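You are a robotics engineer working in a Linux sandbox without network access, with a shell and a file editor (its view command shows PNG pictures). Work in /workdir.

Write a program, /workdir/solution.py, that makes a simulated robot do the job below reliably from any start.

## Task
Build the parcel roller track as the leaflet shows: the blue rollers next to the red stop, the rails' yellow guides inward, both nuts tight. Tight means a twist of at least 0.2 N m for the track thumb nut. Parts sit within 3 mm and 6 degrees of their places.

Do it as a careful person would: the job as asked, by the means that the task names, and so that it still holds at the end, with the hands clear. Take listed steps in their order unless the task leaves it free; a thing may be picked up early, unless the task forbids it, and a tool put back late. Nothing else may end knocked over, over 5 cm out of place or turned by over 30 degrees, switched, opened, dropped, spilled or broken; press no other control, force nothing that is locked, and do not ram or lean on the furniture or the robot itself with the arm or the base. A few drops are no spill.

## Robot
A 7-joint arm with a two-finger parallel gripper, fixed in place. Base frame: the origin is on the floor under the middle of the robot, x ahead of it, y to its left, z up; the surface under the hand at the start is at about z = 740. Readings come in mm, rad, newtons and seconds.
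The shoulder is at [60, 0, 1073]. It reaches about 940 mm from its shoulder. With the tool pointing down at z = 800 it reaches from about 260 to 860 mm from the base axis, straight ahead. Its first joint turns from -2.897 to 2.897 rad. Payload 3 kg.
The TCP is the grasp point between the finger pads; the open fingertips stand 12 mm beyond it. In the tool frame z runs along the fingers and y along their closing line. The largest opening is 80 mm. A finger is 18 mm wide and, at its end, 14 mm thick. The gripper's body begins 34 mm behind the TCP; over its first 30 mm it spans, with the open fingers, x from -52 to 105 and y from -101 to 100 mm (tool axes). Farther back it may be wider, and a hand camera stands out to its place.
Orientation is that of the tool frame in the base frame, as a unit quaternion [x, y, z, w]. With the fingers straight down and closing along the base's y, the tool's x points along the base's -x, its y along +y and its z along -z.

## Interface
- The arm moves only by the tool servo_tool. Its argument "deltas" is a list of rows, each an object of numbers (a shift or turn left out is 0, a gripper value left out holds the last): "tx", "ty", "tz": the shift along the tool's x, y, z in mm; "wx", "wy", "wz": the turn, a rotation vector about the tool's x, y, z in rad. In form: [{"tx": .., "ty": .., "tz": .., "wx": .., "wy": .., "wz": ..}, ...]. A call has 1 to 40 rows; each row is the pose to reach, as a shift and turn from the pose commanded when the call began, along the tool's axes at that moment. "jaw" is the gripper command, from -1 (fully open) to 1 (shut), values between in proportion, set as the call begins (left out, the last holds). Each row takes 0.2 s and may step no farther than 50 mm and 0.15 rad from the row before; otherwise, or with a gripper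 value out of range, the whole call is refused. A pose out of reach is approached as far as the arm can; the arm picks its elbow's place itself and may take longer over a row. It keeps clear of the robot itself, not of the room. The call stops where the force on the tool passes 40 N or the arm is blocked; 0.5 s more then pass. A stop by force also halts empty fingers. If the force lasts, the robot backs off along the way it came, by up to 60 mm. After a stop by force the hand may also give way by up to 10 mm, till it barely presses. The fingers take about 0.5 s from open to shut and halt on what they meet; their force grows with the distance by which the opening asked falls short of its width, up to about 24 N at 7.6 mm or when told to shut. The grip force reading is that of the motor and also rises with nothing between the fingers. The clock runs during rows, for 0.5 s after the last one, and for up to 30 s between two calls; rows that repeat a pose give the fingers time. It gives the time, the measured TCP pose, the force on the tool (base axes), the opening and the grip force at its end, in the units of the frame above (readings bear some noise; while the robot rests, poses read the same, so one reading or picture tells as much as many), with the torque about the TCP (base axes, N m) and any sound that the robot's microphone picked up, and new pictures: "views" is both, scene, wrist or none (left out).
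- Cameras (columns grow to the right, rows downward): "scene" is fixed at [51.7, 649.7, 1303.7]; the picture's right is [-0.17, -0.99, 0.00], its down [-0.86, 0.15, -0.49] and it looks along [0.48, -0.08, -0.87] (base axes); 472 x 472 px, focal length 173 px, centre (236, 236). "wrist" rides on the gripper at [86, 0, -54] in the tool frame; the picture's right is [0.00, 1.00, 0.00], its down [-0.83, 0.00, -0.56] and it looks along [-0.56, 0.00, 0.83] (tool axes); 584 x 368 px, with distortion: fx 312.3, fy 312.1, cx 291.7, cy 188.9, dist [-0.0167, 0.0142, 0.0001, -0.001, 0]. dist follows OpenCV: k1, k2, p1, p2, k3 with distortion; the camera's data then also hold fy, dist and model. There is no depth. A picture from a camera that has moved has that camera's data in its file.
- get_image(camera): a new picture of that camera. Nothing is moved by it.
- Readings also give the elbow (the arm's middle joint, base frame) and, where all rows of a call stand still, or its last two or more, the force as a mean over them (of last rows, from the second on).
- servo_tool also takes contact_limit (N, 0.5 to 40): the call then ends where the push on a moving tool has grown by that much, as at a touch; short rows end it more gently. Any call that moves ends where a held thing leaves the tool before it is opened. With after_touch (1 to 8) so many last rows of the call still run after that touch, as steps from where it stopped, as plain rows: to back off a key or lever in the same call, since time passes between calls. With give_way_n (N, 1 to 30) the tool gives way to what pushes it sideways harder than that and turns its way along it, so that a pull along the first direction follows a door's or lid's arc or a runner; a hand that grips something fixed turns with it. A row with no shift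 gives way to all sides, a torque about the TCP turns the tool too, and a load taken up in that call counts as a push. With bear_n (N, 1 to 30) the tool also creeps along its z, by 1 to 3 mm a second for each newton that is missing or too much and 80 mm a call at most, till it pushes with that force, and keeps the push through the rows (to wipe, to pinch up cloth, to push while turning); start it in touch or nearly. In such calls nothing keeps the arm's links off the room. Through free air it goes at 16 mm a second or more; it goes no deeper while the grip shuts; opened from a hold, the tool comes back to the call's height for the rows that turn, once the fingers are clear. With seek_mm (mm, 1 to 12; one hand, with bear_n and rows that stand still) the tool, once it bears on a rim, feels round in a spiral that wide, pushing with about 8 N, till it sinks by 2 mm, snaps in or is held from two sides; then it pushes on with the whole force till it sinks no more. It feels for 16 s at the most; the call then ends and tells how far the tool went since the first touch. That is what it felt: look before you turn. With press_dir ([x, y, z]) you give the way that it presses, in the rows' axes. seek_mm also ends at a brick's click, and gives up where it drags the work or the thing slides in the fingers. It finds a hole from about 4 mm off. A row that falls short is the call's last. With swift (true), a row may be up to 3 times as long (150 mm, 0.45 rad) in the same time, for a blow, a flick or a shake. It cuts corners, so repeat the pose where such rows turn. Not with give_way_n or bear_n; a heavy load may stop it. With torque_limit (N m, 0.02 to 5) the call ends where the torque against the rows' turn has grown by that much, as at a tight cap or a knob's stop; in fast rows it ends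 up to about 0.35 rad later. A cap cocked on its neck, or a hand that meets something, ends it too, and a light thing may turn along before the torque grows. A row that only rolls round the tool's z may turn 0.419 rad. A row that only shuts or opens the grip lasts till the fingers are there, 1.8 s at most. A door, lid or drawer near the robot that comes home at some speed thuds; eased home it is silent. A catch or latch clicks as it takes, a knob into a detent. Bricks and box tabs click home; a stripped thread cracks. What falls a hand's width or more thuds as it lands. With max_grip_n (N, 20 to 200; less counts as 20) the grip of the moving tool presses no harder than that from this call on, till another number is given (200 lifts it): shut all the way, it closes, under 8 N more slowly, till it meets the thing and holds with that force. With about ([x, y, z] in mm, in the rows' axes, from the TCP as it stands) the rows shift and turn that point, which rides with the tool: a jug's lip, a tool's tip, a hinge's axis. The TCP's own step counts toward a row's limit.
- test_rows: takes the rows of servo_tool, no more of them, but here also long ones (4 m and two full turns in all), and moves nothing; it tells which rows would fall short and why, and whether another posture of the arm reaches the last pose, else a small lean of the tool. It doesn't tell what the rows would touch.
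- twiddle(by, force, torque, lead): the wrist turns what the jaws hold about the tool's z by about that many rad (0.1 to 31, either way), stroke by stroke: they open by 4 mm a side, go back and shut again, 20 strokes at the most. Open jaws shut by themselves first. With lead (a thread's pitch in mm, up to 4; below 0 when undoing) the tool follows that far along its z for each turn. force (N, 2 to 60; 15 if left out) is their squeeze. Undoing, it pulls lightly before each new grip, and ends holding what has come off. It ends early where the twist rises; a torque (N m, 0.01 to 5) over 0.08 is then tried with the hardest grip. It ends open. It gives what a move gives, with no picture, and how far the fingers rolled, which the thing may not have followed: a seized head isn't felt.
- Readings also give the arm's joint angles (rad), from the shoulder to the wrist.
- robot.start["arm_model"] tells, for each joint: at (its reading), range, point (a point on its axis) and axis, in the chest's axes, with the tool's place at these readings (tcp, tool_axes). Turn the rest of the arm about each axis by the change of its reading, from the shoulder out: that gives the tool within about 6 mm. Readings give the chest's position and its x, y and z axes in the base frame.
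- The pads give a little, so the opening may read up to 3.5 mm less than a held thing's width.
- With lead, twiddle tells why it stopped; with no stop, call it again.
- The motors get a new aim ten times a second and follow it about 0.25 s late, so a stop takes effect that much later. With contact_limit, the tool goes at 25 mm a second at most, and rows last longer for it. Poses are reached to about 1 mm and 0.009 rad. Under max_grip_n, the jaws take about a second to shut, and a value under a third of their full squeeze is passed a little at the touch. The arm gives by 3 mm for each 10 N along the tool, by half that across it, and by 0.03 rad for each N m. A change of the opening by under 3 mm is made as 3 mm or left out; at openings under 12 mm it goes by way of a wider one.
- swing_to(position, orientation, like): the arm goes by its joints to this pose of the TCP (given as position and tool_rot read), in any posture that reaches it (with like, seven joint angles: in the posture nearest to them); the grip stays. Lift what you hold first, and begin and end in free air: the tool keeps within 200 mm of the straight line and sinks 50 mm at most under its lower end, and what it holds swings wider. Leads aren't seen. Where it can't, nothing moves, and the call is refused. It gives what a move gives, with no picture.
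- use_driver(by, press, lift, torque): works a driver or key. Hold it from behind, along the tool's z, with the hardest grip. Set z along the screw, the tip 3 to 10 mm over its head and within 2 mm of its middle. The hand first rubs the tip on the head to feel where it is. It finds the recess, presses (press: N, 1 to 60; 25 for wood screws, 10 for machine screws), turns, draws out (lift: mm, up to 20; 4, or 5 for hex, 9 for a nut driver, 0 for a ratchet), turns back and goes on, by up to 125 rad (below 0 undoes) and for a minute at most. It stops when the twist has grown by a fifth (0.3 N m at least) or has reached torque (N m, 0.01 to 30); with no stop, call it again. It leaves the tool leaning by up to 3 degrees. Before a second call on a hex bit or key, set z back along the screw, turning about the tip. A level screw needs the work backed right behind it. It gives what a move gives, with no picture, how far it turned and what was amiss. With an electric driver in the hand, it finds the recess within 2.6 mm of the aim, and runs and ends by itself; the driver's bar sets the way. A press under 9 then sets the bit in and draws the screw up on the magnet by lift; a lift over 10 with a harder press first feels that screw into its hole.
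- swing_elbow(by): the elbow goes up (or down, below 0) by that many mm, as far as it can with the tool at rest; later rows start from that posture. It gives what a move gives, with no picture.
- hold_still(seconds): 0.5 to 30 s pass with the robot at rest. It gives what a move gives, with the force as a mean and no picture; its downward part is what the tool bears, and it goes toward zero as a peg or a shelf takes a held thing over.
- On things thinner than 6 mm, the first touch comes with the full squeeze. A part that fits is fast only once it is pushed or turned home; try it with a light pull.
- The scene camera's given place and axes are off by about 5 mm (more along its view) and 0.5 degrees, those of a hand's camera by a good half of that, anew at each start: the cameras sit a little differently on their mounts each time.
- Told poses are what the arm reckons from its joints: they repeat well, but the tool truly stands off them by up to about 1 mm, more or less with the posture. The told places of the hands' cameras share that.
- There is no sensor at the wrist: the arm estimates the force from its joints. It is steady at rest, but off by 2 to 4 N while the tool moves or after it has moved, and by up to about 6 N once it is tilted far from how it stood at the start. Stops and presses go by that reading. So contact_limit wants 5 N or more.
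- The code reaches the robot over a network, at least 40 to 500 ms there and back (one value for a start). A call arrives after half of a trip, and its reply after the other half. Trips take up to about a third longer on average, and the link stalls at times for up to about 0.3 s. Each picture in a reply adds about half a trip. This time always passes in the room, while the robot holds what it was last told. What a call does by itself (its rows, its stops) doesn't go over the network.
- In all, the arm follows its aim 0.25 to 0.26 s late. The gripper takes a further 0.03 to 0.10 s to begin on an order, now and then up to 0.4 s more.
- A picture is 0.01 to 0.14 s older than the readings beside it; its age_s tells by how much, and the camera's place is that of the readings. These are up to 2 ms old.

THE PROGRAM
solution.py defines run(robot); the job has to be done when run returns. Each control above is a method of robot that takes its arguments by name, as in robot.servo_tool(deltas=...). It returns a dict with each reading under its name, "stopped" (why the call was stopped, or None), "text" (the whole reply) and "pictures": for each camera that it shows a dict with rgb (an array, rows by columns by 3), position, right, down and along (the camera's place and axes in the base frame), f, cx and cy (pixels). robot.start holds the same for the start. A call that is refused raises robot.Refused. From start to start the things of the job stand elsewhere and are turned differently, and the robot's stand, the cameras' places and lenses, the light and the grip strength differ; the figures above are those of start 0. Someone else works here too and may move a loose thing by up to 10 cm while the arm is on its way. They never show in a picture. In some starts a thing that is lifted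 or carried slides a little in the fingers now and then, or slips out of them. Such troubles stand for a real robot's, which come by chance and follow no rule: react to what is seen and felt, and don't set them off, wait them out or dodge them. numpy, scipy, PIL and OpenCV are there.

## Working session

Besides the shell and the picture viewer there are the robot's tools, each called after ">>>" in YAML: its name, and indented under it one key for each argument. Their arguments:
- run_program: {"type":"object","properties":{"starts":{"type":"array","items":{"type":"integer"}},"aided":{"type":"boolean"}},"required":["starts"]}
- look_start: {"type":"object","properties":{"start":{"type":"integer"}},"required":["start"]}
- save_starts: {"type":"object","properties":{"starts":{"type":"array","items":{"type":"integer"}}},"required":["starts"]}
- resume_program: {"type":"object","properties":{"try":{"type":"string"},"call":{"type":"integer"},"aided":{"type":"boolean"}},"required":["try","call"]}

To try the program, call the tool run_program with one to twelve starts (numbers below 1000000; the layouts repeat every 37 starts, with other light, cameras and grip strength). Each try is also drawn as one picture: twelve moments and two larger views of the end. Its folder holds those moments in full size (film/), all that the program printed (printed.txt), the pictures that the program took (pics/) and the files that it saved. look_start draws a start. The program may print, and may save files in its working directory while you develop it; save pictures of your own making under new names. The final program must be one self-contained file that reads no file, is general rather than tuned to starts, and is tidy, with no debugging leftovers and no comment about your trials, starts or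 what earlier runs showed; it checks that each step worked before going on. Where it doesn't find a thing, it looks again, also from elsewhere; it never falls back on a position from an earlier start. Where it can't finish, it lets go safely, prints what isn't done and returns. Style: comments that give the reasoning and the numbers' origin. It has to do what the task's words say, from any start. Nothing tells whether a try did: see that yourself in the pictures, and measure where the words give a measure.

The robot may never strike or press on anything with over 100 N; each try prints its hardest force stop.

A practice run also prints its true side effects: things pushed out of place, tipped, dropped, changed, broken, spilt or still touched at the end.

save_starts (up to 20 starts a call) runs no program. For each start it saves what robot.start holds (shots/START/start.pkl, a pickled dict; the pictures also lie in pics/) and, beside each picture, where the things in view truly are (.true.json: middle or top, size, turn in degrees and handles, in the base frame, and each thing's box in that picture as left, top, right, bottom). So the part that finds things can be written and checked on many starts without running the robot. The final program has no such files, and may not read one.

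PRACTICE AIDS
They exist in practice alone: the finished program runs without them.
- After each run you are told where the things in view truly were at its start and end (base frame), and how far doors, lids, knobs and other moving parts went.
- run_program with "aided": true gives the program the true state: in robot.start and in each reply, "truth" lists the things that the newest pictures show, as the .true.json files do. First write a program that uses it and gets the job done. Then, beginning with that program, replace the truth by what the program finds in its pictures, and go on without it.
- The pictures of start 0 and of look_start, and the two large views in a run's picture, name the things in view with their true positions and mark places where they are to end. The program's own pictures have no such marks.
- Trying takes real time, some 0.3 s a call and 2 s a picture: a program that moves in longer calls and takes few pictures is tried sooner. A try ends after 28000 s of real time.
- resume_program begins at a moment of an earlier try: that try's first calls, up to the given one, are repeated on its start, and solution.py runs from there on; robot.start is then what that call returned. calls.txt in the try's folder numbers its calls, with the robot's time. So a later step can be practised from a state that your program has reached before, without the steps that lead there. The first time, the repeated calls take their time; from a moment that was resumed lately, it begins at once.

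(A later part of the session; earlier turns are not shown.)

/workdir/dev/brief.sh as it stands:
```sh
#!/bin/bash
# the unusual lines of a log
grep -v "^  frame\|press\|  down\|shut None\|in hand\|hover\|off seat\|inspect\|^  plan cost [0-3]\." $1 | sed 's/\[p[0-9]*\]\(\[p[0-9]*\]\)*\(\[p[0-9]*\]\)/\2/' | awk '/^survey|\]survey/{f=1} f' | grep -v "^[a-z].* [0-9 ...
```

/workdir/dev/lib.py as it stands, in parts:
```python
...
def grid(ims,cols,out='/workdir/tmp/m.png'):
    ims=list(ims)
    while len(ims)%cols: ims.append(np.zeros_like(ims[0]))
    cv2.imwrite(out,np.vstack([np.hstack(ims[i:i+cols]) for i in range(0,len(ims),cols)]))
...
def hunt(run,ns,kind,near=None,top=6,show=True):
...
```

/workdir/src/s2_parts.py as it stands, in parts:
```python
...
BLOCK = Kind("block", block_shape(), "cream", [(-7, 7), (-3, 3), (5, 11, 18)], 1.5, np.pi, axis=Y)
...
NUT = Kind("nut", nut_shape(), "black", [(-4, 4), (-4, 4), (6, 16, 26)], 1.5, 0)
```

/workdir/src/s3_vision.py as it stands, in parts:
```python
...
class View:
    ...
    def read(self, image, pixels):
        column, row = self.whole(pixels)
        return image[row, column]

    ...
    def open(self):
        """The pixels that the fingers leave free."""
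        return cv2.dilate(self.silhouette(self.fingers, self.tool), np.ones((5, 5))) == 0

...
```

```bash
cd /workdir; cat tmp/mock/log.txt | grep -v "^  frame\|press\|  down\|shut None" | cut -c1-170 | sed -n '1,32p'; echo ...;  grep -v "^  frame\|press\|  down\|shut None" tmp/mock/log.txt | cut -c1-170 | tail -32; sed -n 1,60p dev/mock.py | cut -c1-220
```

```text
[p1][p2]frame? [388.68 610.09 743.00] 0.89 ((0.89 1.00 0.00 1.00))
[p3][p4][p5][p6]calibrated [87.39 0.84 -52.88] (0.96 0.81) [384.10 608.57 740.14] -42.35
[p7]leaflet (([107.62 421.32 4.96] 0.61) ([102.07 120.84 4.96] 0.58))
[p8]  new block [200.44 -20.20 11.19] up [0.00 0.00 1.00] 0.88 (0.74 1) ((0.88 1.00 0.00 1.00))
  new nut [212.39 24.44 15.86] up [0.00 0.00 1.00] 0.94 (0.94 1) ((0.94 1.00 0.00 1.00))
  new nut [349.74 -63.91 15.86] up [0.00 0.00 1.00] 0.92 (0.89 2) ((0.92 1.00 0.00 0.82))
[p9]  new block [129.05 -177.87 11.19] up [0.00 0.00 1.00] 0.92 (0.77 4) ((0.92 1.00 0.00 1.00))
  new block [210.47 -160.10 11.19] up [0.00 0.00 1.00] 0.91 (0.76 5) ((0.91 1.00 0.00 1.00))
  new block [348.29 -144.82 11.19] up [0.00 0.00 1.00] 0.90 (0.80 3) ((0.90 1.00 0.00 1.00))
  new block [200.76 -195.11 11.19] up [0.00 0.00 1.00] 0.90 (0.68 7) ((0.90 1.00 0.00 1.00))
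  new block [118.79 -244.71 11.19] up [0.00 0.00 1.00] 0.88 (0.84 2) ((0.88 1.00 0.00 1.00))
  new block [237.22 -199.71 11.19] up [0.00 0.00 1.00] 0.85 (0.69 6) ((0.85 1.00 0.00 1.00))
  new block [188.59 -233.60 11.19] up [0.00 0.00 1.00] 0.80 (0.57 8) ((0.80 1.00 0.00 1.00))
  new stop [244.64 -107.40 31.86] up [0.00 0.00 1.00] 1.00 (0.96 1) ((1.00 1.00 0.00 1.00))
[p10]  new blue roller [-297.95 -241.54 18.96] up [0.00 1.00 0.00] 0.91 (0.74 1) ((0.91 0.94 0.00 0.84))
  new rail [-57.94 -275.04 17.86] up [0.00 0.00 1.00] 0.99 (0.93 2) ((0.99 1.00 0.00 0.96))
  new rail [-33.14 -178.85 17.86] up [0.00 0.00 1.00] 0.98 (0.93 1) ((0.98 1.00 0.00 1.00))
[p11]  new steel roller [-329.29 -19.18 18.96] up [0.00 1.00 0.00] 0.93 (0.93 3) ((0.93 0.93 0.00 1.00))
  new steel roller [-313.52 -130.49 18.96] up [0.00 1.00 0.00] 0.90 (0.97 1) ((0.90 0.92 0.00 1.00))
  new steel roller [-305.68 -186.48 18.96] up [0.00 1.00 0.00] 0.84 (0.61 4) ((0.84 0.90 0.00 1.00))
  new blue roller [-321.31 -74.88 18.96] up [0.00 1.00 0.00] 0.87 (0.93 1) ((0.87 1.00 0.00 1.00))
[p12][p13][p14][p15][p16]  new block [235.37 -60.88 11.19] up [0.00 0.00 1.00] 0.92 (0.80 1) ((0.92 1.00 0.00 1.00))
[p17][p18][p19][p20][p21][p22][p23][p24][p25][p26][p27][p28][p29][p30][p31]survey Counter({'block': 9, 'steel roller': 3, 'nut': 2, 'blue roller': 2, 'rail': 2, 'stop': 1
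block at 0 in the far wall 139.20 27
  plan cost 1.12 [188.70 -233.68 11.19] -> [0.00 64.00 20.00] width 20 leans (0 0) yaws (-7 -13) room 12.00 4.00 28
[p32]  hover [0.07 0.19 0.00] 1.92 ()
[p33]  in hand [-0.04 -0.02 0.10] [0.11 0.13 -0.13] 0.78
[p34]  inspect 0.91 ((0.92 1.00 0.01 0.82))
  off seat [-0.06 0.18 0.00] 0.41
block at -50 in the far wall 157.50 30
  plan cost 1.16 [235.54 -60.88 11.17] -> [-50.00 64.00 20.00] width 20 leans (0 0) yaws (-6 -17) room 9.00 4.00 30
[p35]  hover [0.07 0.22 0.00] 1.66 ()
...
block at 50 in the near wall 249.30 46
  plan cost 4.45 [200.84 -195.06 11.15] -> [50.00 -64.00 20.00] width 12 leans (0 0) yaws (-87 79) room 2.00 6.00 47
   test_rows 
[p53]  hover [0.01 -0.09 0.00] 1.61 ()
[p54]  in hand [-0.14 0.01 0.07] [-0.04 0.42 0.09] 0.95
[p55]  inspect 0.87 ((0.89 1.00 0.00 0.80))
  off seat [-0.06 0.02 0.00] 0.13
block at -100 in the near wall 271.20 50
  plan cost 2.64 [237.34 -199.71 11.15] -> [-100.00 -64.00 20.00] width 20 leans (0 0) yaws (2 -24) room 12.00 4.00 50
[p56]  hover [-0.07 0.12 0.00] 2.04 ()
[p57]  in hand [-0.22 0.00 0.11] [0.02 0.84 -0.08] 0.95
[p58]  inspect 0.89 ((0.90 1.00 0.00 0.82))
  off seat [-0.05 -0.06 0.00] 0.15
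block at 100 in the near wall 287.10 52
[p59][p60][p61][p62][p63][p64][p65][p66][p67][p68][p69][p70][p71][p72][p73][p74][p75][p76][p77][p78][p79][p80][p81][p82]survey Counter({'steel roller': 3, 'nut': 2, 'blue
[p83][p84][p85]  hunt block 0 [-0.00 0.00 19.81] 75
[p86][p87][p88]  hunt block 1 [-0.00 0.00 19.81] 78
[p89][p90][p91]  hunt block 2 [-37.05 145.35 19.81] 81
[p92][p93][p94]  hunt block 3 [-144.40 40.59 19.81] 83
[p95][p96][p97]  hunt block 4 [-107.35 -104.76 19.81] 86
[p98][p99][p100]  hunt block 5 [37.05 -145.35 19.81] 89
[p101][p102][p103]  hunt block 6 [144.40 -40.59 19.81] 92
[p104][p105][p106]  hunt block 7 [107.35 104.76 19.81] 94
[p107][p108][p109]  hunt block 8 [253.72 92.35 0.00] 96
[p110][p111][p112]  hunt block 9 [233.83 -135.00 0.00] 98
[p113][p114][p115]  hunt block 10 [-0.00 -270.00 0.00] 99
[p116][p117][p118]  hunt block 11 [-253.72 -92.35 0.00] 103
[p119][p120][p121]  hunt block 12 [-253.72 92.35 0.00] 105
[p122][p123][p124]  hunt block 13 [413.46 150.49 0.00] 106
[p125][p126][p127]  hunt block 14 [381.05 -220.00 0.00] 111
[p128][p129][p130]  hunt block 15 [-413.46 -150.49 0.00] 113
NOT DONE no block is to be found
# Offline stand-in for the robot: kinematics, a ray-cast picture, crude contacts.  usage: mock.py SEED [DROP_RATE] [flags]
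import sys,os,time,json,glob,pickle,warnings
os.makedirs('/workdir/tmp/mock',exist_ok=True); os.chdir('/workdir/tmp/mock')
for f in glob.glob('p*.pkl'): os.remove(f)
exec(compile(open('/workdir/solution.py').read(),'solution.py','exec'))
seed=int(sys.argv[1]); rate=float(sys.argv[2]) if len(sys.argv)>2 else 0; flags=sys.argv[3:]; rng=np.random.default_rng(seed)
d=pickle.load(open(glob.glob(f'/workdir/runs/017_start{1+seed%4}/p030.pkl')[0].replace('p030','p0%02d'%{1:12,2:20,3:20,4:20}[1+seed%4]),'rb'))
K={k.name:k for k in (FRAME,BLOCK,STEEL,BLUE,STOP,RAIL,NUT,LEAFLET)}
world=[Part(K[k],p) for k,p in d['bodies']]; FR=world[0]
start=pickle.load(open('/workdir/shots/1/start.pkl','rb')); MOUNT=nudged(told_mount(start),np.r_[rng.normal(0,2,3),rng.normal(0,.004,3)])
FR.pose[2,3]=TABLE
def paint(kind):
    sh=kind.shape
    if kind is FRAME:
        g=(45,100,70); B=[((-140.2,-88,0),(140.2,88,6))]
        for s in (-1,1):
            bx=lambda x,y,z:B.append(tuple(np.sort(np.array([x,(s*y[0],s*y[1]),z],float),axis=1).T))
            bx((-140.2,140.2),(53.4,56.8),(0,30)); bx((-140.2,140.2),(71.2,88),(0,30)); bx((-140.2,140.2),(53.4,88),(0,20))
            xs=[-140.2]+[x+k for x in STATIONS for k in (-11.2,11.2)]+[140.2]
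            for a,b in zip(xs[::2],xs[1::2]): bx((a,b),(56.8,71.2),(0,30))
            bx((SOCKET_X-10.4,SOCKET_X+10.4),(31.4,34.5),(0,28)); bx((SOCKET_X+s*8.4,SOCKET_X+s*10.4),(-34.5,34.5),(0,28))
        return [(b,g) for b in B],[(x,(110,115,120)) for x in sh.drums]
    if kind is BLOCK:
        B=[((-8.5,-4.5,0),(8.5,4.5,1.9)),((-10,-6,1.9),(10,6,14))]+[(tuple(np.sort(np.array([(s*(3.35+1.9*k/6),s*10),(-6,6),(1.9,19+k/2)]),axis=1).T)) for s in (-1,1) for k in range(7)]
        return [(b,(215,205,180)) for b in B],[]
    c={BLOCK:(215,205,180),STEEL:(150,152,158),BLUE:(35,75,170),STOP:(170,35,35),NUT:(40,41,44),LEAFLET:(205,200,185),RAIL:(200,205,215)}[kind]
    bc=[c]*len(sh.boxes); dc=[c]*len(sh.drums)
    if kind is RAIL: bc[1]=(200,160,30)
    if kind in ROLLERS: dc[1]=(25,25,25); dc[2]=(190,190,195)
    if kind is RAIL: return list(zip(sh.boxes,bc)),[((np.array([x,0,2.]),3.6,2.05),(70,72,75)) for x in (-125,0,125)]
    return list(zip(sh.boxes,bc)),list(zip(sh.drums,dc))
PAINT={k:paint(k) for k in K.values()}; L=unit(np.array([.35,-.2,.9]))
def render(reply):
    v=View(reply,MOUNT); H,W=368,584; S=2
    if not hasattr(render,'r'):
        px=(np.mgrid[:H*S,:W*S][::-1].reshape(2,-1).T+.5)/S-.5; render.r=(v.rays(px)@v.pose[:3,:3]).reshape(H*S,W*S,3).astype('f4')
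    rays=render.r; depth=(TABLE-v.eye[2])/np.minimum(rays@v.pose[2,:3].astype('f4'),-1e-3); im=np.zeros((H*S,W*S,3),'f4')+np.float32([128,135,140])
    fs=finger_shape(reply['width'])
    items=[(PAINT[b.kind],b.pose,b.kind) for b in world]+[(([(b,(50,48,48) if i%4==0 else (170,172,178)) for i,b in enumerate(fs.boxes)],[]),v.tool,None)]
    for (boxes,drums),pose,kind in items:
        R=pose[:3,:3].T@v.pose[:3,:3]; e=apply(inverse(pose),v.eye); light=pose[:3,:3].T@L
        for geo,col in boxes+drums:
            lo,hi=(np.array(geo[0]),np.array(geo[1])) if len(geo)==2 else (geo[0]-(geo[1],geo[1],geo[2]),geo[0]+(geo[1],geo[1],geo[2]))
            px=(v.project(apply(pose,list(product(*zip(lo,hi)))))+.5)*S; a=np.clip(px.min(0)-6,0,[W*S,H*S]).astype(int); b=np.clip(px.max(0)+6,0,[W*S,H*S]).astype(int)
            if (b<=a).any(): continue
            sl=np.s_[a[1]:b[1],a[0]:b[0]]; r=rays[sl]@R.T.astype('f4'); r[np.abs(r)<1e-7]=1e-7
            t0,t1=(lo-e).astype('f4')/r,(hi-e).astype('f4')/r; tn,tf=np.minimum(t0,t1),np.maximum(t0,t1)
            if len(geo)==2:
                t=tn.max(2); hit=t<tf.min(2); n=-np.sign(r)*(tn==t[...,None])
            else:
                s=(e-geo[0])[:2]; sq=(r[...,:2]**2).sum(2); ne=-(r[...,:2]@s)/sq; ins=ne**2-(s@s-geo[1]**2)/sq; ch=np.sqrt(np.maximum(ins,0))
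                t=np.maximum(ne-ch,tn[...,2]); hit=(ins>0)&(t<np.minimum(ne+ch,tf[...,2]))
                n=np.where((ne-ch>tn[...,2])[...,None],np.dstack([(s+r[...,:2]*t[...,None])/geo[1],0*t]),-np.sign(r)*Z)
            hit&=(t>1)&(t<depth[sl]); sh=0.62+0.42*(n[hit]@light)
            if kind is STEEL: sh=sh*(1+.45*np.sin(7*n[hit]@light))
            if kind is FRAME: sh=sh*(0.55+0.015*np.minimum(30,e[2]+(r[...,2]*t)[hit]))
            depth[sl][hit]=t[hit]; im[sl][hit]=sh[:,None]*col
    im=cv2.GaussianBlur(cv2.resize(im,(W,H),interpolation=cv2.INTER_AREA),(0,0),.6)+rng.normal(0,1.2,(H,W,1))
    return np.clip(im,0,255).astype('u1')
SEATS=leaflet_steps()
```

>>> run_program:
  starts: [0,1,4,6]

```text
start 0: the program ran to its end; ended at 1217 s after 377 calls; force stops 0; side effects: none; picture: runs/023_start0/film.png
truly, at the start (base frame, mm): track frame middle [350.0, 570.0, 769.0], turned -43.0 degrees; bearing block middle [310.0, 284.0, 751.0], turned -42.0 degrees; bearing block middle [383.0, 243.0, 751.0], turned -43.0 degrees; bearing block middle [546.0, 221.0, 751.0], turned -63.0 degrees; bearing block middle [335.0, 368.0, 751.0], turned -68.0 degrees; bearing block middle [414.0, 321.0, 751.0], turned -24.0 degrees; bearing block middle [403.0, 211.0, 751.0], turned -54.0 degrees; bearing block middle [505.0, 432.0, 751.0], turned -35.0 degrees; bearing block middle [532.0, 394.0, 751.0], turned -53.0 degrees; bearing block middle [565.0, 427.0, 751.0], turned -65.0 degrees; bearing block middle [429.0, 370.0, 751.0], turned -38.0 degrees; steel roller middle [124.0, 719.0, 759.0], turned 40.0 degrees; steel roller middle [167.0, 755.0, 759.0], turned 40.0 degrees; steel roller middle [253.0, 827.0, 759.0], turned 40.0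 degrees; blue brake roller middle [81.0, 683.0, 759.0], turned 40.0 degrees; blue brake roller middle [210.0, 791.0, 759.0], turned 40.0 degrees
truly, at the end (base frame, mm): track frame middle [350.0, 570.0, 769.0], turned -43.0 degrees; bearing block middle [393.0, 617.0, 771.0], turned -43.0 degrees; bearing block middle [357.0, 651.0, 771.0], turned -43.0 degrees; bearing block middle [321.0, 685.0, 771.0], turned -43.0 degrees; bearing block middle [430.0, 583.0, 771.0], turned -43.0 degrees; steel roller middle [349.0, 570.0, 777.0], turned -43.0 degrees; steel roller middle [313.0, 605.0, 777.0], turned -43.0 degrees; steel roller middle [278.0, 639.0, 777.0], turned -43.0 degrees; blue brake roller middle [387.0, 536.0, 777.0], turned -43.0 degrees; blue brake roller middle [424.0, 501.0, 777.0], turned -43.0 degrees; guide rail middle [399.0, 623.0, 793.0], turned -43.0 degrees; guide rail middle [302.0, 518.0, 793.0], turned 137.0 degrees; red end stop middle [444.0, 482.0, 777.0], turned 137.0 degrees; track thumb nut middle [295.0, 512.0, 802.0], turned -53.0 degrees; track thumb nut middle [405.0, 628.0, 802.0], turned -51.0 degrees; ribbed board middle [165.0, 754.0, 745.0], turned -50.0 degrees
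block at -50 in the far wall: the part slipped out of the fingers
block at 100 in the far wall: things are no longer where they were
block at -50 in the near wall: things are no longer where they were
block at 100 in the near wall: the part slipped out of the fingers
blue roller at 100: things are no longer where they were
blue roller at 100: things are no longer where they were
near nut: things are no longer where they were
The track is built and both nuts are tight.

start 1: the program ran to its end; ended at 893 s after 311 calls; force stops 0; side effects: none; picture: runs/023_start1/film.png
truly, at the start (base frame, mm): track frame middle [355.0, 606.0, 769.0], turned -59.0 degrees; bearing block middle [342.0, 328.0, 751.0], turned -40.0 degrees; bearing block middle [511.0, 256.0, 751.0], turned -70.0 degrees; bearing block middle [391.0, 358.0, 751.0], turned -33.0 degrees; bearing block middle [411.0, 313.0, 751.0], turned -62.0 degrees; bearing block middle [414.0, 213.0, 751.0], turned -30.0 degrees; bearing block middle [425.0, 367.0, 751.0], turned -43.0 degrees; bearing block middle [457.0, 321.0, 751.0], turned -48.0 degrees; bearing block middle [577.0, 389.0, 751.0], turned -62.0 degrees; bearing block middle [434.0, 410.0, 751.0], turned -42.0 degrees; steel roller middle [99.0, 757.0, 759.0], turned 32.0 degrees; steel roller middle [146.0, 786.0, 759.0], turned 32.0 degrees; steel roller middle [242.0, 845.0, 759.0], turned 32.0 degrees; blue brake roller middle [51.0, 727.0, 759.0], turned 32.0 degrees; blue brake roller middle [194.0, 816.0, 759.0], turned 32.0 degrees; guide rail middle [201.0, 424.0, 751.0], turned -42.0 degrees
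truly, at the end (base frame, mm): track frame middle [355.0, 606.0, 769.0], turned -59.0 degrees; bearing block middle [410.0, 639.0, 771.0], turned -59.0 degrees; bearing block middle [359.0, 724.0, 771.0], turned -59.0 degrees; bearing block middle [436.0, 596.0, 771.0], turned -59.0 degrees; bearing block middle [384.0, 681.0, 771.0], turned -59.0 degrees; steel roller middle [356.0, 606.0, 777.0], turned -59.0 degrees; steel roller middle [330.0, 649.0, 777.0], turned -59.0 degrees; steel roller middle [304.0, 691.0, 777.0], turned -59.0 degrees; blue brake roller middle [380.0, 563.0, 777.0], turned -59.0 degrees; guide rail middle [293.0, 569.0, 793.0], turned 121.0 degrees; guide rail middle [416.0, 643.0, 793.0], turned -59.0 degrees; red end stop middle [422.0, 495.0, 777.0], turned 121.0 degrees; track thumb nut middle [286.0, 565.0, 802.0], turned -107.0 degrees; track thumb nut middle [423.0, 647.0, 802.0], turned -97.0 degrees; ribbed board middle [148.0, 787.0, 745.0], turned -58.0 degrees; track leaflet middle [574.0, 767.0, 873.0], turned -48.0 degrees
The track is built and both nuts are tight.

start 4: the program ran to its end; ended at 946 s after 320 calls; force stops 0; side effects: none; picture: runs/023_start4/film.png
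truly, at the start (base frame, mm): track frame middle [313.0, 596.0, 769.0], turned -43.0 degrees; bearing block middle [322.0, 308.0, 751.0], turned -20.0 degrees; bearing block middle [344.0, 250.0, 751.0], turned -24.0 degrees; bearing block middle [447.0, 210.0, 751.0], turned -9.0 degrees; bearing block middle [366.0, 333.0, 751.0], turned -66.0 degrees; bearing block middle [272.0, 315.0, 751.0], turned -27.0 degrees; bearing block middle [565.0, 281.0, 751.0], turned -67.0 degrees; bearing block middle [383.0, 384.0, 751.0], turned -74.0 degrees; bearing block middle [530.0, 346.0, 751.0], turned -19.0 degrees; bearing block middle [436.0, 395.0, 751.0], turned -65.0 degrees; bearing block middle [454.0, 443.0, 751.0], turned -25.0 degrees; steel roller middle [35.0, 653.0, 759.0], turned 52.0 degrees; steel roller middle [69.0, 697.0, 759.0], turned 52.0 degrees; steel roller middle [138.0, 786.0, 759.0], turned 52.0 degrees; blue brake roller middle [1.0, 608.0, 759.0], turned 52.0 degrees; blue brake roller middle [104.0, 741.0, 759.0], turned 52.0 degrees
truly, at the end (base frame, mm): track frame middle [313.0, 595.0, 769.0], turned -43.0 degrees; bearing block middle [393.0, 608.0, 771.0], turned -43.0 degrees; bearing block middle [283.0, 710.0, 771.0], turned 137.0 degrees; bearing block middle [356.0, 643.0, 771.0], turned -43.0 degrees; bearing block middle [320.0, 676.0, 771.0], turned -43.0 degrees; steel roller middle [313.0, 595.0, 777.0], turned -43.0 degrees; steel roller middle [277.0, 630.0, 777.0], turned -43.0 degrees; steel roller middle [240.0, 664.0, 777.0], turned -42.0 degrees; blue brake roller middle [349.0, 562.0, 777.0], turned -43.0 degrees; guide rail middle [361.0, 648.0, 793.0], turned -43.0 degrees; guide rail middle [263.0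, 542.0, 793.0], turned 137.0 degrees; red end stop middle [408.0, 508.0, 777.0], turned 137.0 degrees; track thumb nut middle [367.0, 654.0, 802.0], turned -103.0 degrees; track thumb nut middle [258.0, 537.0, 802.0], turned -72.0 degrees; ribbed board middle [70.0, 698.0, 745.0], turned -38.0 degrees; track leaflet middle [580.0, 705.0, 873.0], turned -40.0 degrees
The track is built and both nuts are tight.

start 6: the program ran to its end; ended at 2356 s after 631 calls; force stops 0; side effects: none; picture: runs/023_start6/film.png
truly, at the start (base frame, mm): track frame middle [350.0, 607.0, 769.0], turned -38.0 degrees; bearing block middle [344.0, 312.0, 751.0], turned -20.0 degrees; bearing block middle [385.0, 276.0, 751.0], turned -67.0 degrees; bearing block middle [533.0, 232.0, 751.0], turned -30.0 degrees; bearing block middle [368.0, 356.0, 751.0], turned -39.0 degrees; bearing block middle [441.0, 301.0, 751.0], turned -39.0 degrees; bearing block middle [395.0, 326.0, 751.0], turned -43.0 degrees; bearing block middle [391.0, 392.0, 751.0], turned -63.0 degrees; bearing block middle [528.0, 411.0, 751.0], turned -38.0 degrees; bearing block middle [615.0, 346.0, 751.0], turned -32.0 degrees; bearing block middle [527.0, 496.0, 751.0], turned -40.0 degrees; steel roller middle [53.0, 636.0, 759.0], turned 52.0 degrees; steel roller middle [87.0, 681.0, 759.0], turned 52.0 degrees; steel roller middle [155.0, 769.0, 759.0], turned 52.0 degrees; blue brake roller middle [18.0, 592.0, 759.0], turned 52.0 degrees; blue brake roller middle [121.0, 725.0, 759.0], turned 52.0 degrees
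truly, at the end (base frame, mm): track frame middle [312.0, 568.0, 769.0], turned -49.0 degrees; bearing block middle [295.0, 685.0, 771.0], turned -49.0 degrees; bearing block middle [327.0, 648.0, 771.0], turned -49.0 degrees; bearing block middle [426.0, 535.0, 771.0], turned -49.0 degrees; bearing block middle [393.0, 573.0, 771.0], turned -49.0 degrees; bearing block middle [360.0, 610.0, 771.0], turned -49.0 degrees; steel roller middle [311.0, 567.0, 777.0], turned -49.0 degrees; steel roller middle [278.0, 604.0, 777.0], turned -49.0 degrees; steel roller middle [247.0, 643.0, 777.0], turned -49.0 degrees; blue brake roller middle [344.0, 529.0, 777.0], turned -49.0 degrees; blue brake roller middle [378.0, 493.0, 777.0], turned -49.0 degrees; guide rail middle [365.0, 616.0, 793.0], turned -49.0 degrees; guide rail middle [258.0, 520.0, 793.0], turned 131.0 degrees; red end stop middle [398.0, 471.0, 777.0], turned 131.0 degrees; track thumb nut middle [372.0, 621.0, 802.0], turned -88.0 degrees; track thumb nut middle [252.0, 515.0, 802.0], turned -93.0 degrees
near nut: the arm fell short of a pose
near nut: the arm fell short of a pose
near nut: the arm fell short of a pose
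near nut: the arm fell short of a pose
near nut: the arm fell short of a pose
near nut: the part slipped out of the fingers
near nut: the arm fell short of a pose
Stopping: near nut: too many tries
Putting the part back: the arm fell short of a pose
Not done: near nut
```

```bash
cd /workdir; bash dev/brief.sh runs/023_start6/log.txt 170 | head -70
```

```text
survey Counter({'block': 10, 'steel roller': 3, 'nut': 2, 'rail': 2, 'blue roller': 2, 'stop': 1})
   stop: stopped in row 2: the force on the tool changed by as much as was aske ()
  blocked 7.43 [-0.60 1.20 -0.20]
   stop: stopped in row 5: it sank and bears again, or is held from two sides;  ()
   stop: stopped in row 2: the force on the tool changed by as much as was aske ()
  blocked 7.38 [0.50 0.50 -0.60]
   stop: stopped in row 5: it sank and bears again, or is held from two sides;  ()
   stop: stopped in row 2: the force on the tool changed by as much as was aske ()
  blocked 7.86 [-1.40 -1.70 1.70]
   stop: stopped in row 5: it sank and bears again, or is held from two sides;  ()
  twiddle 17.63 7  [399.10 669.90 820.70] ()
  twiddle 15.71 6  [398.90 670.10 818.00] ()
  twiddle 5.58 5 the twist at the wrist rose to the torque asked for [399.20 669.90 817.70] ()
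[p77]  frame [-0.67 1.99 -0.01] 0.04 0.41 98
  twiddle 17.98 7  [300.20 544.00 820.50] ()
  twiddle 15.71 6  [300.20 543.80 816.90] ()
  twiddle 8.15 6 the twist at the wrist rose to the torque asked for [299.80 543.50 817.80] ()
[p84]  frame [0.12 1.96 -0.00] -0.08 0.62 80
[p89]  hunt nut 0 [0.46 -83.02 19.47] 41
[p92]  hunt nut 1 [0.46 -83.02 19.47] 46
  new nut [0.40 -82.81 62.07] up [-0.00 -0.01 1.00] 0.88 (0.75 21) ((0.91 1.00 0.04 1.00) (0.84 1.00 0.06 1.00) (0.89 0.83 0.00 1.00))
   SHORT [301.09 545.57 838.73] [1.99 3.77 5.03] 0.66 [1.06 0.49 0.09 2.05 -0.07 0.61 0.30]
  TROUBLE the arm fell short of a pose
[p97]  hunt nut 0 [0.29 -82.85 19.47] 53
[p100]  hunt nut 1 [0.29 -82.85 19.47] 58
[p103]  hunt nut 2 [-36.62 62.54 19.47] 64
[p106]  hunt nut 3 [-144.08 -42.11 19.47] 69
[p109]  hunt nut 4 [-107.17 -187.50 19.47] 73
[p112]  hunt nut 5 [37.19 -228.24 19.47] 73
[p115]  hunt nut 6 [144.65 -123.58 19.47] 74
[p118]  hunt nut 7 [107.75 21.81 19.47] 77
[p121]  hunt nut 8 [253.72 92.35 0.00] 82
[p124]  hunt nut 9 [233.83 -135.00 0.00] 84
[p127]  hunt nut 10 [0.00 -270.00 0.00] 85
[p130]  hunt nut 11 [-253.72 -92.35 0.00] 85
[p133]  hunt nut 12 [-253.72 92.35 0.00] 86
[p136]  hunt nut 13 [413.46 150.49 0.00] 87
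[p139]  hunt nut 14 [381.05 -220.00 0.00] 91
[p142]  hunt nut 15 [-413.46 -150.49 0.00] 95
[p166]survey Counter()
[p169]  hunt nut 0 [0.00 -0.00 19.47] 99
[p172]  hunt nut 1 [0.00 -0.00 19.47] 105
[p175]  hunt nut 2 [-32.55 146.42 19.47] 110
[p178]  hunt nut 3 [-143.08 45.02 19.47] 115
[p181]  hunt nut 4 [-110.53 -101.41 19.47] 119
  new nut [-0.97 -84.53 62.14] up [-0.01 0.00 1.00] 0.86 (0.76 13) ((0.89 1.00 0.25 0.86) (0.85 1.00 0.09 1.00) (0.87 1.00 0.06 1.00))
   SHORT [301.85 546.55 839.37] [3.65 4.65 5.87] 0.71 [0.78 0.53 0.38 2.04 -0.31 0.64 0.45]
  TROUBLE the arm fell short of a pose
[p186]  hunt nut 0 [-0.67 -84.65 19.47] 124
[p189]  hunt nut 1 [-0.67 -84.65 19.47] 128
[p192]  hunt nut 2 [-37.91 60.66 19.47] 133
[p195]  hunt nut 3 [-145.13 -44.25 19.47] 138
[p198]  hunt nut 4 [-107.89 -189.55 19.47] 142
[p201]  hunt nut 5 [36.57 -229.95 19.47] 143
[p204]  hunt nut 6 [143.79 -125.05 19.47] 144
[p207]  hunt nut 7 [106.55 20.25 19.47] 147
[p210]  hunt nut 8 [253.72 92.35 0.00] 152
[p213]  hunt nut 9 [233.83 -135.00 0.00] 153
[p216]  hunt nut 10 [0.00 -270.00 0.00] 154
[p219]  hunt nut 11 [-253.72 -92.35 0.00] 154
[p222]  hunt nut 12 [-253.72 92.35 0.00] 155
[p225]  hunt nut 13 [413.46 150.49 0.00] 156
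[p228]  hunt nut 14 [381.05 -220.00 0.00] 161
[p231]  hunt nut 15 [-413.46 -150.49 0.00] 165
[p255]survey Counter()
[p258]  hunt nut 0 [0.00 -0.00 19.47] 169
[p261]  hunt nut 1 [0.00 -0.00 19.47] 174
[p264]  hunt nut 2 [-32.55 146.42 19.47] 180
[p267]  hunt nut 3 [-143.08 45.02 19.47] 185
[p270]  hunt nut 4 [-110.53 -101.41 19.47] 187
```

```bash
cd /workdir; bash dev/brief.sh runs/023_start0/log.txt 200; grep -h twiddle runs/023_start[14]/log.txt | cut -c1-150
```

```text
survey Counter({'block': 10, 'steel roller': 3, 'nut': 2, 'rail': 2, 'blue roller': 2, 'stop': 1})
   stop: stopped in row 13: the held thing left the tool; the commanded pose is ()
  DROP block [53.44 66.93 76.07]
[p18]  hunt block 0 [53.44 66.93 19.83] 16
  new block [79.31 -2.52 16.83] up [1.00 0.01 -0.06] 0.75 (0.81 15) ((0.81 1.00 0.00 1.00) (0.81 1.00 0.00 1.00) (0.64 1.00 0.00 1.00))
   stop: stopped in row 3: the force on the tool changed by as much as was aske ()
  blocked 7.58 [2.20 -0.10 0.60]
   stop: stopped in row 5: it sank and bears again, or is held from two sides;  ()
[p28]  gone block [79.01 -3.04 16.84] 0.39 ((0.62 0.50 0.00 0.84))
[p31]  hunt block 0 [79.01 -3.04 19.84] 30
  new block [79.12 -3.28 17.15] up [-1.00 -0.00 -0.08] 0.65 (0.81 14) ((0.70 1.00 0.00 1.00) (0.60 1.00 0.00 1.00) (0.66 1.00 0.00 1.00))
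  TROUBLE things are no longer where they were
   stop: stopped in row 2: the force on the tool changed by as much as was aske ()
  blocked 8.32 [-0.70 -1.50 2.30]
   stop: stopped in row 5: it sank and bears again, or is held from two sides;  ()
[p38]  gone block [79.25 -3.20 17.08] 0.22 ((0.52 0.33 0.00 0.87))
[p41]  hunt block 0 [79.25 -3.20 19.76] 40
  new block [79.21 -3.17 16.59] up [-1.00 -0.00 -0.07] 0.64 (0.78 19) ((0.68 1.00 0.00 1.00) (0.61 1.00 0.00 1.00) (0.64 1.00 0.00 0.99))
  TROUBLE things are no longer where they were
  plan cost 6.26 [80.01 -3.08 16.66] -> [246.14 -168.37 11.39] width 12 leans (4 4) yaws (-56 -97) room 5.60 5.60 52
   test_rows every row is in reach
   stop: stopped in row 17: the held thing left the tool; the commanded pose is ()
  DROP block [256.92 -171.54 46.13]
[p54]  hunt block 0 [256.92 -171.54 19.83] 53
  new block [244.09 -147.98 6.19] up [0.01 1.00 -0.02] 0.76 (0.81 4) ((0.72 1.00 0.00 1.00) (0.78 1.00 0.00 1.00) (0.79 1.00 0.00 1.00))
  plan cost 7.91 [244.09 -147.98 6.19] -> [235.65 -158.31 6.46] width 22 leans (2 2) yaws (-4 -4) room 4.59 4.60 118
   test_rows every row is in reach
[p59]  hunt block 0 [246.78 -160.44 19.83] 119
  new block [246.91 -160.60 6.45] up [-0.02 1.00 -0.02] 0.73 (0.86 1) ((0.77 1.00 0.00 1.00) (0.73 1.00 0.00 1.00) (0.68 1.00 0.00 1.00))
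  plan cost 24.00 [246.91 -160.60 6.45] -> [246.21 -162.33 0.61] width 20 leans (51 30) yaws (-95 -8) room 1.51 11.33 180
   test_rows every row is in reach
[p64]  hunt block 0 [246.78 -160.44 19.83] 181
  new block [246.56 -161.46 10.94] up [0.00 -0.00 1.00] 0.89 (0.96 2) ((0.91 1.00 0.00 1.00) (0.97 1.00 0.00 1.00) (0.80 1.00 0.00 1.00))
  plan cost 10.39 [-246.70 121.67 18.91] -> [-100.00 0.00 37.00] width 26 leans (15 0) yaws (53 -24) room 1.24 6.65 247
   test_rows every row is in reach
[p87]  hunt blue roller 0 [-253.28 65.72 19.82] 250
  new blue roller [-253.71 64.05 16.75] up [0.01 1.00 0.05] 0.71 (0.60 12) ((0.72 1.00 0.00 1.00) (0.77 1.00 0.00 1.00) (0.65 1.00 0.03 1.00))
  TROUBLE things are no longer where they were
[p91]  hunt blue roller 0 [-253.71 64.05 19.82] 254
  new blue roller [-253.61 62.87 19.57] up [0.00 1.00 0.00] 0.69 (0.60 14) ((0.78 1.00 0.00 1.00) (0.80 1.00 0.00 1.00) (0.87 1.00 0.00 1.00))
  TROUBLE things are no longer where they were
  twiddle 17.80 7  [405.30 628.30 821.70] ()
  twiddle 18.85 7  [404.90 628.40 817.90] ()
  twiddle 2.44 3 it turns too hard, or the strokes slip, at about 0.42 N m [405.10 628.50 817.90] ()
[p112]  frame [-0.50 -0.33 0.00] -0.01 0.63 94
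[p115]  gone nut [92.79 162.52 15.77] 0.00 ((0.11 0.00 0.00 1.00))
[p118]  hunt nut 0 [92.79 162.52 19.77] 261
  new nut [183.34 152.25 16.26] up [-0.00 0.00 1.00] 0.75 (0.92 1) ((0.84 1.00 0.00 1.00) (0.89 1.00 0.00 1.00) (0.53 1.00 0.02 1.00))
  TROUBLE things are no longer where they were
  twiddle 18.15 7  [295.40 512.10 821.60] ()
  twiddle 18.85 7  [295.00 512.40 818.40] ()
  twiddle 1.15 3 it turns too hard, or the strokes slip, at about 0.45 N m [295.50 512.10 817.60] ()
[p123]  frame [0.82 -0.21 -0.02] -0.01 0.87 98
  twiddle 17.63 7  [423.30 647.20 820.50] ()
  twiddle 15.71 6  [423.00 647.00 816.90] ()
  twiddle 5.01 4 the twist at the wrist rose to the torque asked for [423.30 647.30 817.40] ()
  twiddle 17.98 7  [285.70 564.90 821.00] ()
  twiddle 15.71 6  [286.60 564.60 818.10] ()
  twiddle 5.58 5 the twist at the wrist rose to the torque asked for [285.90 564.70 818.10] ()
  twiddle 17.80 7  [366.90 654.10 820.50] ()
  twiddle 15.71 6  [367.30 653.70 817.80] ()
  twiddle 5.58 5 the twist at the wrist rose to the torque asked for [367.60 653.90 816.50] ()
  twiddle 18.15 7  [258.10 536.60 820.80] ()
  twiddle 15.71 6  [258.10 536.60 817.70] ()
  twiddle 5.58 4 the twist at the wrist rose to the torque asked for [257.80 536.60 817.90] ()
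```

```bash
cd /workdir; ls -ld --time-style=full-iso runs/019* runs/02* | awk '{print $7,$9}' | cut -c1-8,19-; ls -l --time-style=full-iso runs/023_start0/ | awk '{print $7,$9}' | sed -n '2,9p' | cut -c1-8,19-; cat dev/lib.py dev/show.py; sed -n '/\[p83\]/,/\[p93\]/p' runs/023_start0/log.txt | cut -c1-170
```

```text
10:25:18 runs/019_start2
10:25:09 runs/019_start3
10:49:10 runs/020_start3
11:02:40 runs/021_start3
11:09:30 runs/022_start3
11:42:58 runs/023_start0
11:34:49 runs/023_start1
11:36:25 runs/023_start4
11:59:22 runs/023_start6
00:00:00 calls.txt
11:42:58 film
00:00:00 film.png
11:42:20 log.txt
11:14:59 p001.pkl
11:15:06 p002.pkl
11:15:09 p003.pkl
11:15:12 p004.pkl
import pickle,glob,os,sys
from scipy.optimize import least_squares
_src=''.join(open(f).read() for f in sorted(glob.glob('/workdir/src/s*.py')))
exec(compile(_src,'solution','exec'))
def overlay(v,items,sc=2,crop=None):
    im=cv2.resize(v.rgb[:,:,::-1].astype('u1'),None,fx=sc,fy=sc,interpolation=cv2.INTER_CUBIC)
    for sh,po in items:
        _,px,n=v.outline(sh,po)
        if not len(px): continue
        off=v.edges_near(px,n,1.0)
        for u,o in zip((px+0.5)*sc-0.5,off):
            cv2.circle(im,(int(round(u[0])),int(round(u[1]))),1 if sc>2 else 0,(0,255,0) if abs(o)<0.8 else (255,0,255),-1)
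    if crop is not None:
        c=((v.project(np.array(crop[0],float))+0.5)*sc).astype(int); h=crop[1]
        im=cv2.copyMakeBorder(im,h,h,h,h,0); c=np.clip(c,0,[im.shape[1]-2*h,im.shape[0]-2*h]); im=im[c[1]:c[1]+2*h,c[0]:c[0]+2*h]
    return im
def grid(ims,cols,out='/workdir/tmp/m.png'):
    ims=list(ims)
    while len(ims)%cols: ims.append(np.zeros_like(ims[0]))
    cv2.imwrite(out,np.vstack([np.hstack(ims[i:i+cols]) for i in range(0,len(ims),cols)]))
KINDS={k.name:k for k in (FRAME,BLOCK,STEEL,BLUE,STOP,RAIL,NUT,LEAFLET)}
def load(run,n):
    d=pickle.load(open(glob.glob(f'/workdir/runs/{run}*/p{n:03d}.pkl')[0],'rb'))
    v=View(d['reply'],d['mount'],d['tint']); v.bodies=[Part(KINDS[k],p) for k,p in d['bodies']]; v.reply=d['reply']
    return v
import time
def note(*a): pass
def f2(x): return np.array2string(np.array(x,float),precision=2,suppress_small=True,max_line_width=200).replace('\n','')
def hunt(run,ns,kind,near=None,top=6,show=True):
    vs=[load(run,n) for n in ns]; bodies=vs[-1].bodies; fr=bodies[0]
    for v in vs: v.screens=[(b.shape,b.pose) for b in bodies]
    if near is None: near=vs[1].land(vs[1].centre[None],TABLE+20)[0]
    t=time.time(); g=fallen_guesses(vs,kind,bodies,near); t1=time.time(); confirmed.tried=[]; f=confirmed(vs,g,0.6,bodies); print(fallen_guesses.n,'starts',len(g),'guesses',round(t1-t,1),round(time.time()-t1,1))
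    for p in f+[None]+sorted(confirmed.tried,key=lambda p:-p.score)[:top]:
        print('--' if p is None else ' '.join([f2(apply(inverse(fr.pose),p.middle)),'up',f2(p.pose[2,:3]),f2([p.score,*p.rough]),f2(getattr(p,'info',[])),str([len(v.outline(p.shape,p.pose)[0]) for v in vs])]))
    if show:
        p=(f+sorted(confirmed.tried,key=lambda p:-p.score)+[None])[0]
        sc=4 if kind.radius<30 else 2 if kind.radius<80 else 1.2
        grid([overlay(v,[(p.shape,p.pose)] if p else [],sc,(p.middle if p else near,200)) for v in vs],len(vs))
    return vs,f
exec(open('/workdir/dev/lib.py').read())
run,sc,cols=sys.argv[1],float(sys.argv[2]),int(sys.argv[3]); ims=[]
for n in sys.argv[4:]:
    v=load(run,int(n)); im=overlay(v,[(b.shape,b.pose) for b in v.bodies],sc); cv2.putText(im,n,(3,16),0,0.6,(0,0,255),2); ims.append(im)
grid(ims,cols)
[p82][p83]  inspect 0.77 ((0.79 1.00 0.01 1.00) (0.75 1.00 0.00 0.93))
  off seat [0.44 0.16 0.22] 0.09
blue roller at 100 647.00 249
  plan cost 3.01 [-253.28 65.72 18.92] -> [100.00 -0.00 37.00] width 26 leans (10 11) yaws (51 -7) room 5.53 2.46 250
[p84]  hover [0.00 0.00 0.00] 0 ()
[p85][p86][p87]  hunt blue roller 0 [-253.28 65.72 19.82] 250
  new blue roller [-253.71 64.05 16.75] up [0.01 1.00 0.05] 0.71 (0.60 12) ((0.72 1.00 0.00 1.00) (0.77 1.00 0.00 1.00) (0.65 1.00 0.03 1.00))
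  TROUBLE things are no longer where they were
  plan cost 1.98 [-253.71 64.05 16.75] -> [100.00 -0.00 37.00] width 26 leans (5 0) yaws (52 -7) room 8.20 3.00 253
[p88]  hover [0.00 0.00 0.00] 0 ()
[p89][p90][p91]  hunt blue roller 0 [-253.71 64.05 19.82] 254
  new blue roller [-253.61 62.87 19.57] up [0.00 1.00 0.00] 0.69 (0.60 14) ((0.78 1.00 0.00 1.00) (0.80 1.00 0.00 1.00) (0.87 1.00 0.00 1.00))
  TROUBLE things are no longer where they were
  plan cost 2.76 [-253.61 62.87 19.57] -> [100.00 -0.00 37.00] width 26 leans (5 0) yaws (51 -7) room 4.39 3.00 256
[p92]  hover [0.13 -0.16 0.00] 1.93 ()
  shut None 25.20 [-0.81 0.39 -0.72]
[p93]  in hand [-0.25 -0.09 0.11] [-0.03 0.15 -0.03] 0.62
```

```bash
cd /workdir; python dev/show.py 023_start0 1.1 2 84 88 92 90
```

```text
(no output)
```

View /workdir/tmp/m.png

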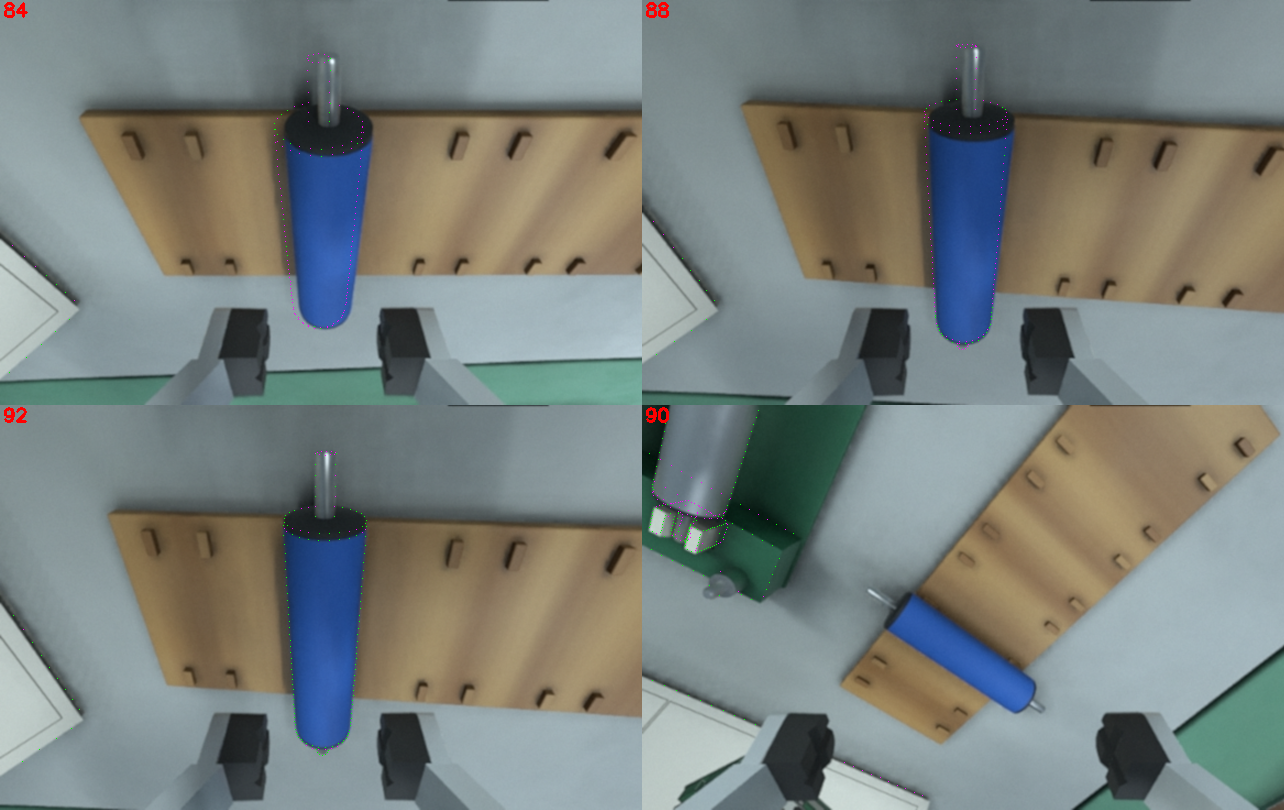

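```bash
cd /workdir; cat > /tmp/t.py <<'EOF'
exec(open('/workdir/dev/lib.py').read())
hunt('023_start6',(87,88,89),NUT,top=3); a=cv2.imread('tmp/m.png')
hunt('023_start6',(95,96,97),NUT,top=3); b=cv2.imread('tmp/m.png')
hunt('023_start0',(29,30,31),BLOCK,top=5); c=cv2.imread('tmp/m.png')
grid([a,b,c],1)
EOF
python /tmp/t.py
```

```text
1404 starts 1008 guesses 2.8 2.7
[  0.18 -82.84  61.93] up [ 0.01 -0.    1.  ] [ 0.79  0.83 12.  ] [[0.79 1.   0.14 1.  ] [0.77 1.   0.02 1.  ] [0.82 0.92 0.02 1.  ]] [91, 89, 90]
--
[  0.15 -82.9   61.92] up [0.   0.01 1.  ] [ 0.79  0.66 22.  ] [[0.85 1.   0.14 0.98] [0.78 1.   0.02 0.98] [0.75 0.92 0.02 1.  ]] [86, 87, 90]
[  0.19 -82.85  61.9 ] up [ 0. -0.  1.] [ 0.79  0.74 16.  ] [[0.79 1.   0.14 1.  ] [0.75 1.   0.02 1.  ] [0.84 0.92 0.02 1.  ]] [90, 89, 88]
[  0.18 -82.84  61.93] up [ 0.01 -0.    1.  ] [ 0.79  0.83 12.  ] [[0.79 1.   0.14 1.  ] [0.77 1.   0.02 1.  ] [0.82 0.92 0.02 1.  ]] [91, 89, 90]
1424 starts 1008 guesses 3.0 3.0
[ -0.73 -84.54  61.98] up [0.01 0.   1.  ] [0.79 0.87 7.  ] [[0.67 1.   0.14 1.  ] [0.79 1.   0.02 1.  ] [0.9  1.   0.04 1.  ]] [88, 89, 89]
--
[ -0.78 -84.57  61.91] up [0.01 0.01 1.  ] [ 0.79  0.66 26.  ] [[0.8  1.   0.14 0.94] [0.67 1.   0.02 0.98] [0.89 1.   0.03 1.  ]] [84, 87, 90]
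[ -0.73 -84.54  61.98] up [0.01 0.   1.  ] [0.79 0.87 7.  ] [[0.67 1.   0.14 1.  ] [0.79 1.   0.02 1.  ] [0.9  1.   0.04 1.  ]] [88, 89, 89]
[ -0.73 -84.54  61.96] up [0.01 0.01 1.  ] [ 0.78  0.7  20.  ] [[0.65 1.   0.14 1.  ] [0.8  1.   0.02 1.  ] [0.89 1.   0.03 1.  ]] [89, 89, 89]
793 starts 6969 guesses 4.8 2.7
[79.14 -3.27 17.15] up [ 1.   -0.   -0.08] [ 0.65  0.82 15.  ] [[0.7  1.   0.   1.  ] [0.6  1.   0.   1.  ] [0.66 1.   0.   1.  ]] [88, 81, 107]
--
[79.14 -3.27 17.15] up [ 1.   -0.   -0.08] [ 0.65  0.82 15.  ] [[0.7  1.   0.   1.  ] [0.6  1.   0.   1.  ] [0.66 1.   0.   1.  ]] [88, 81, 107]
[79.14 -3.27 17.15] up [-1.    0.   -0.07] [ 0.65  0.82 16.  ] [[0.7  1.   0.   1.  ] [0.6  1.   0.   1.  ] [0.66 1.   0.   1.  ]] [88, 81, 107]
[79.33 -2.98 17.91] up [ 0.1   0.01 -0.99] [ 0.63  0.77 26.  ] [[0.65 1.   0.   1.  ] [0.48 1.   0.01 1.  ] [0.77 1.   0.   1.  ]] [93, 93, 92]
[79.32 -2.99 17.92] up [-0.1  -0.01 -0.99] [ 0.63  0.77 27.  ] [[0.65 1.   0.   1.  ] [0.48 1.   0.01 1.  ] [0.77 1.   0.   1.  ]] [93, 93, 92]
[78.91 -3.39 16.47] up [0.99 0.   0.1 ] [0.63 0.88 3.  ] [[0.63 1.   0.   0.97] [0.61 1.   0.   0.98] [0.64 1.   0.   0.99]] [78, 79, 107]
```

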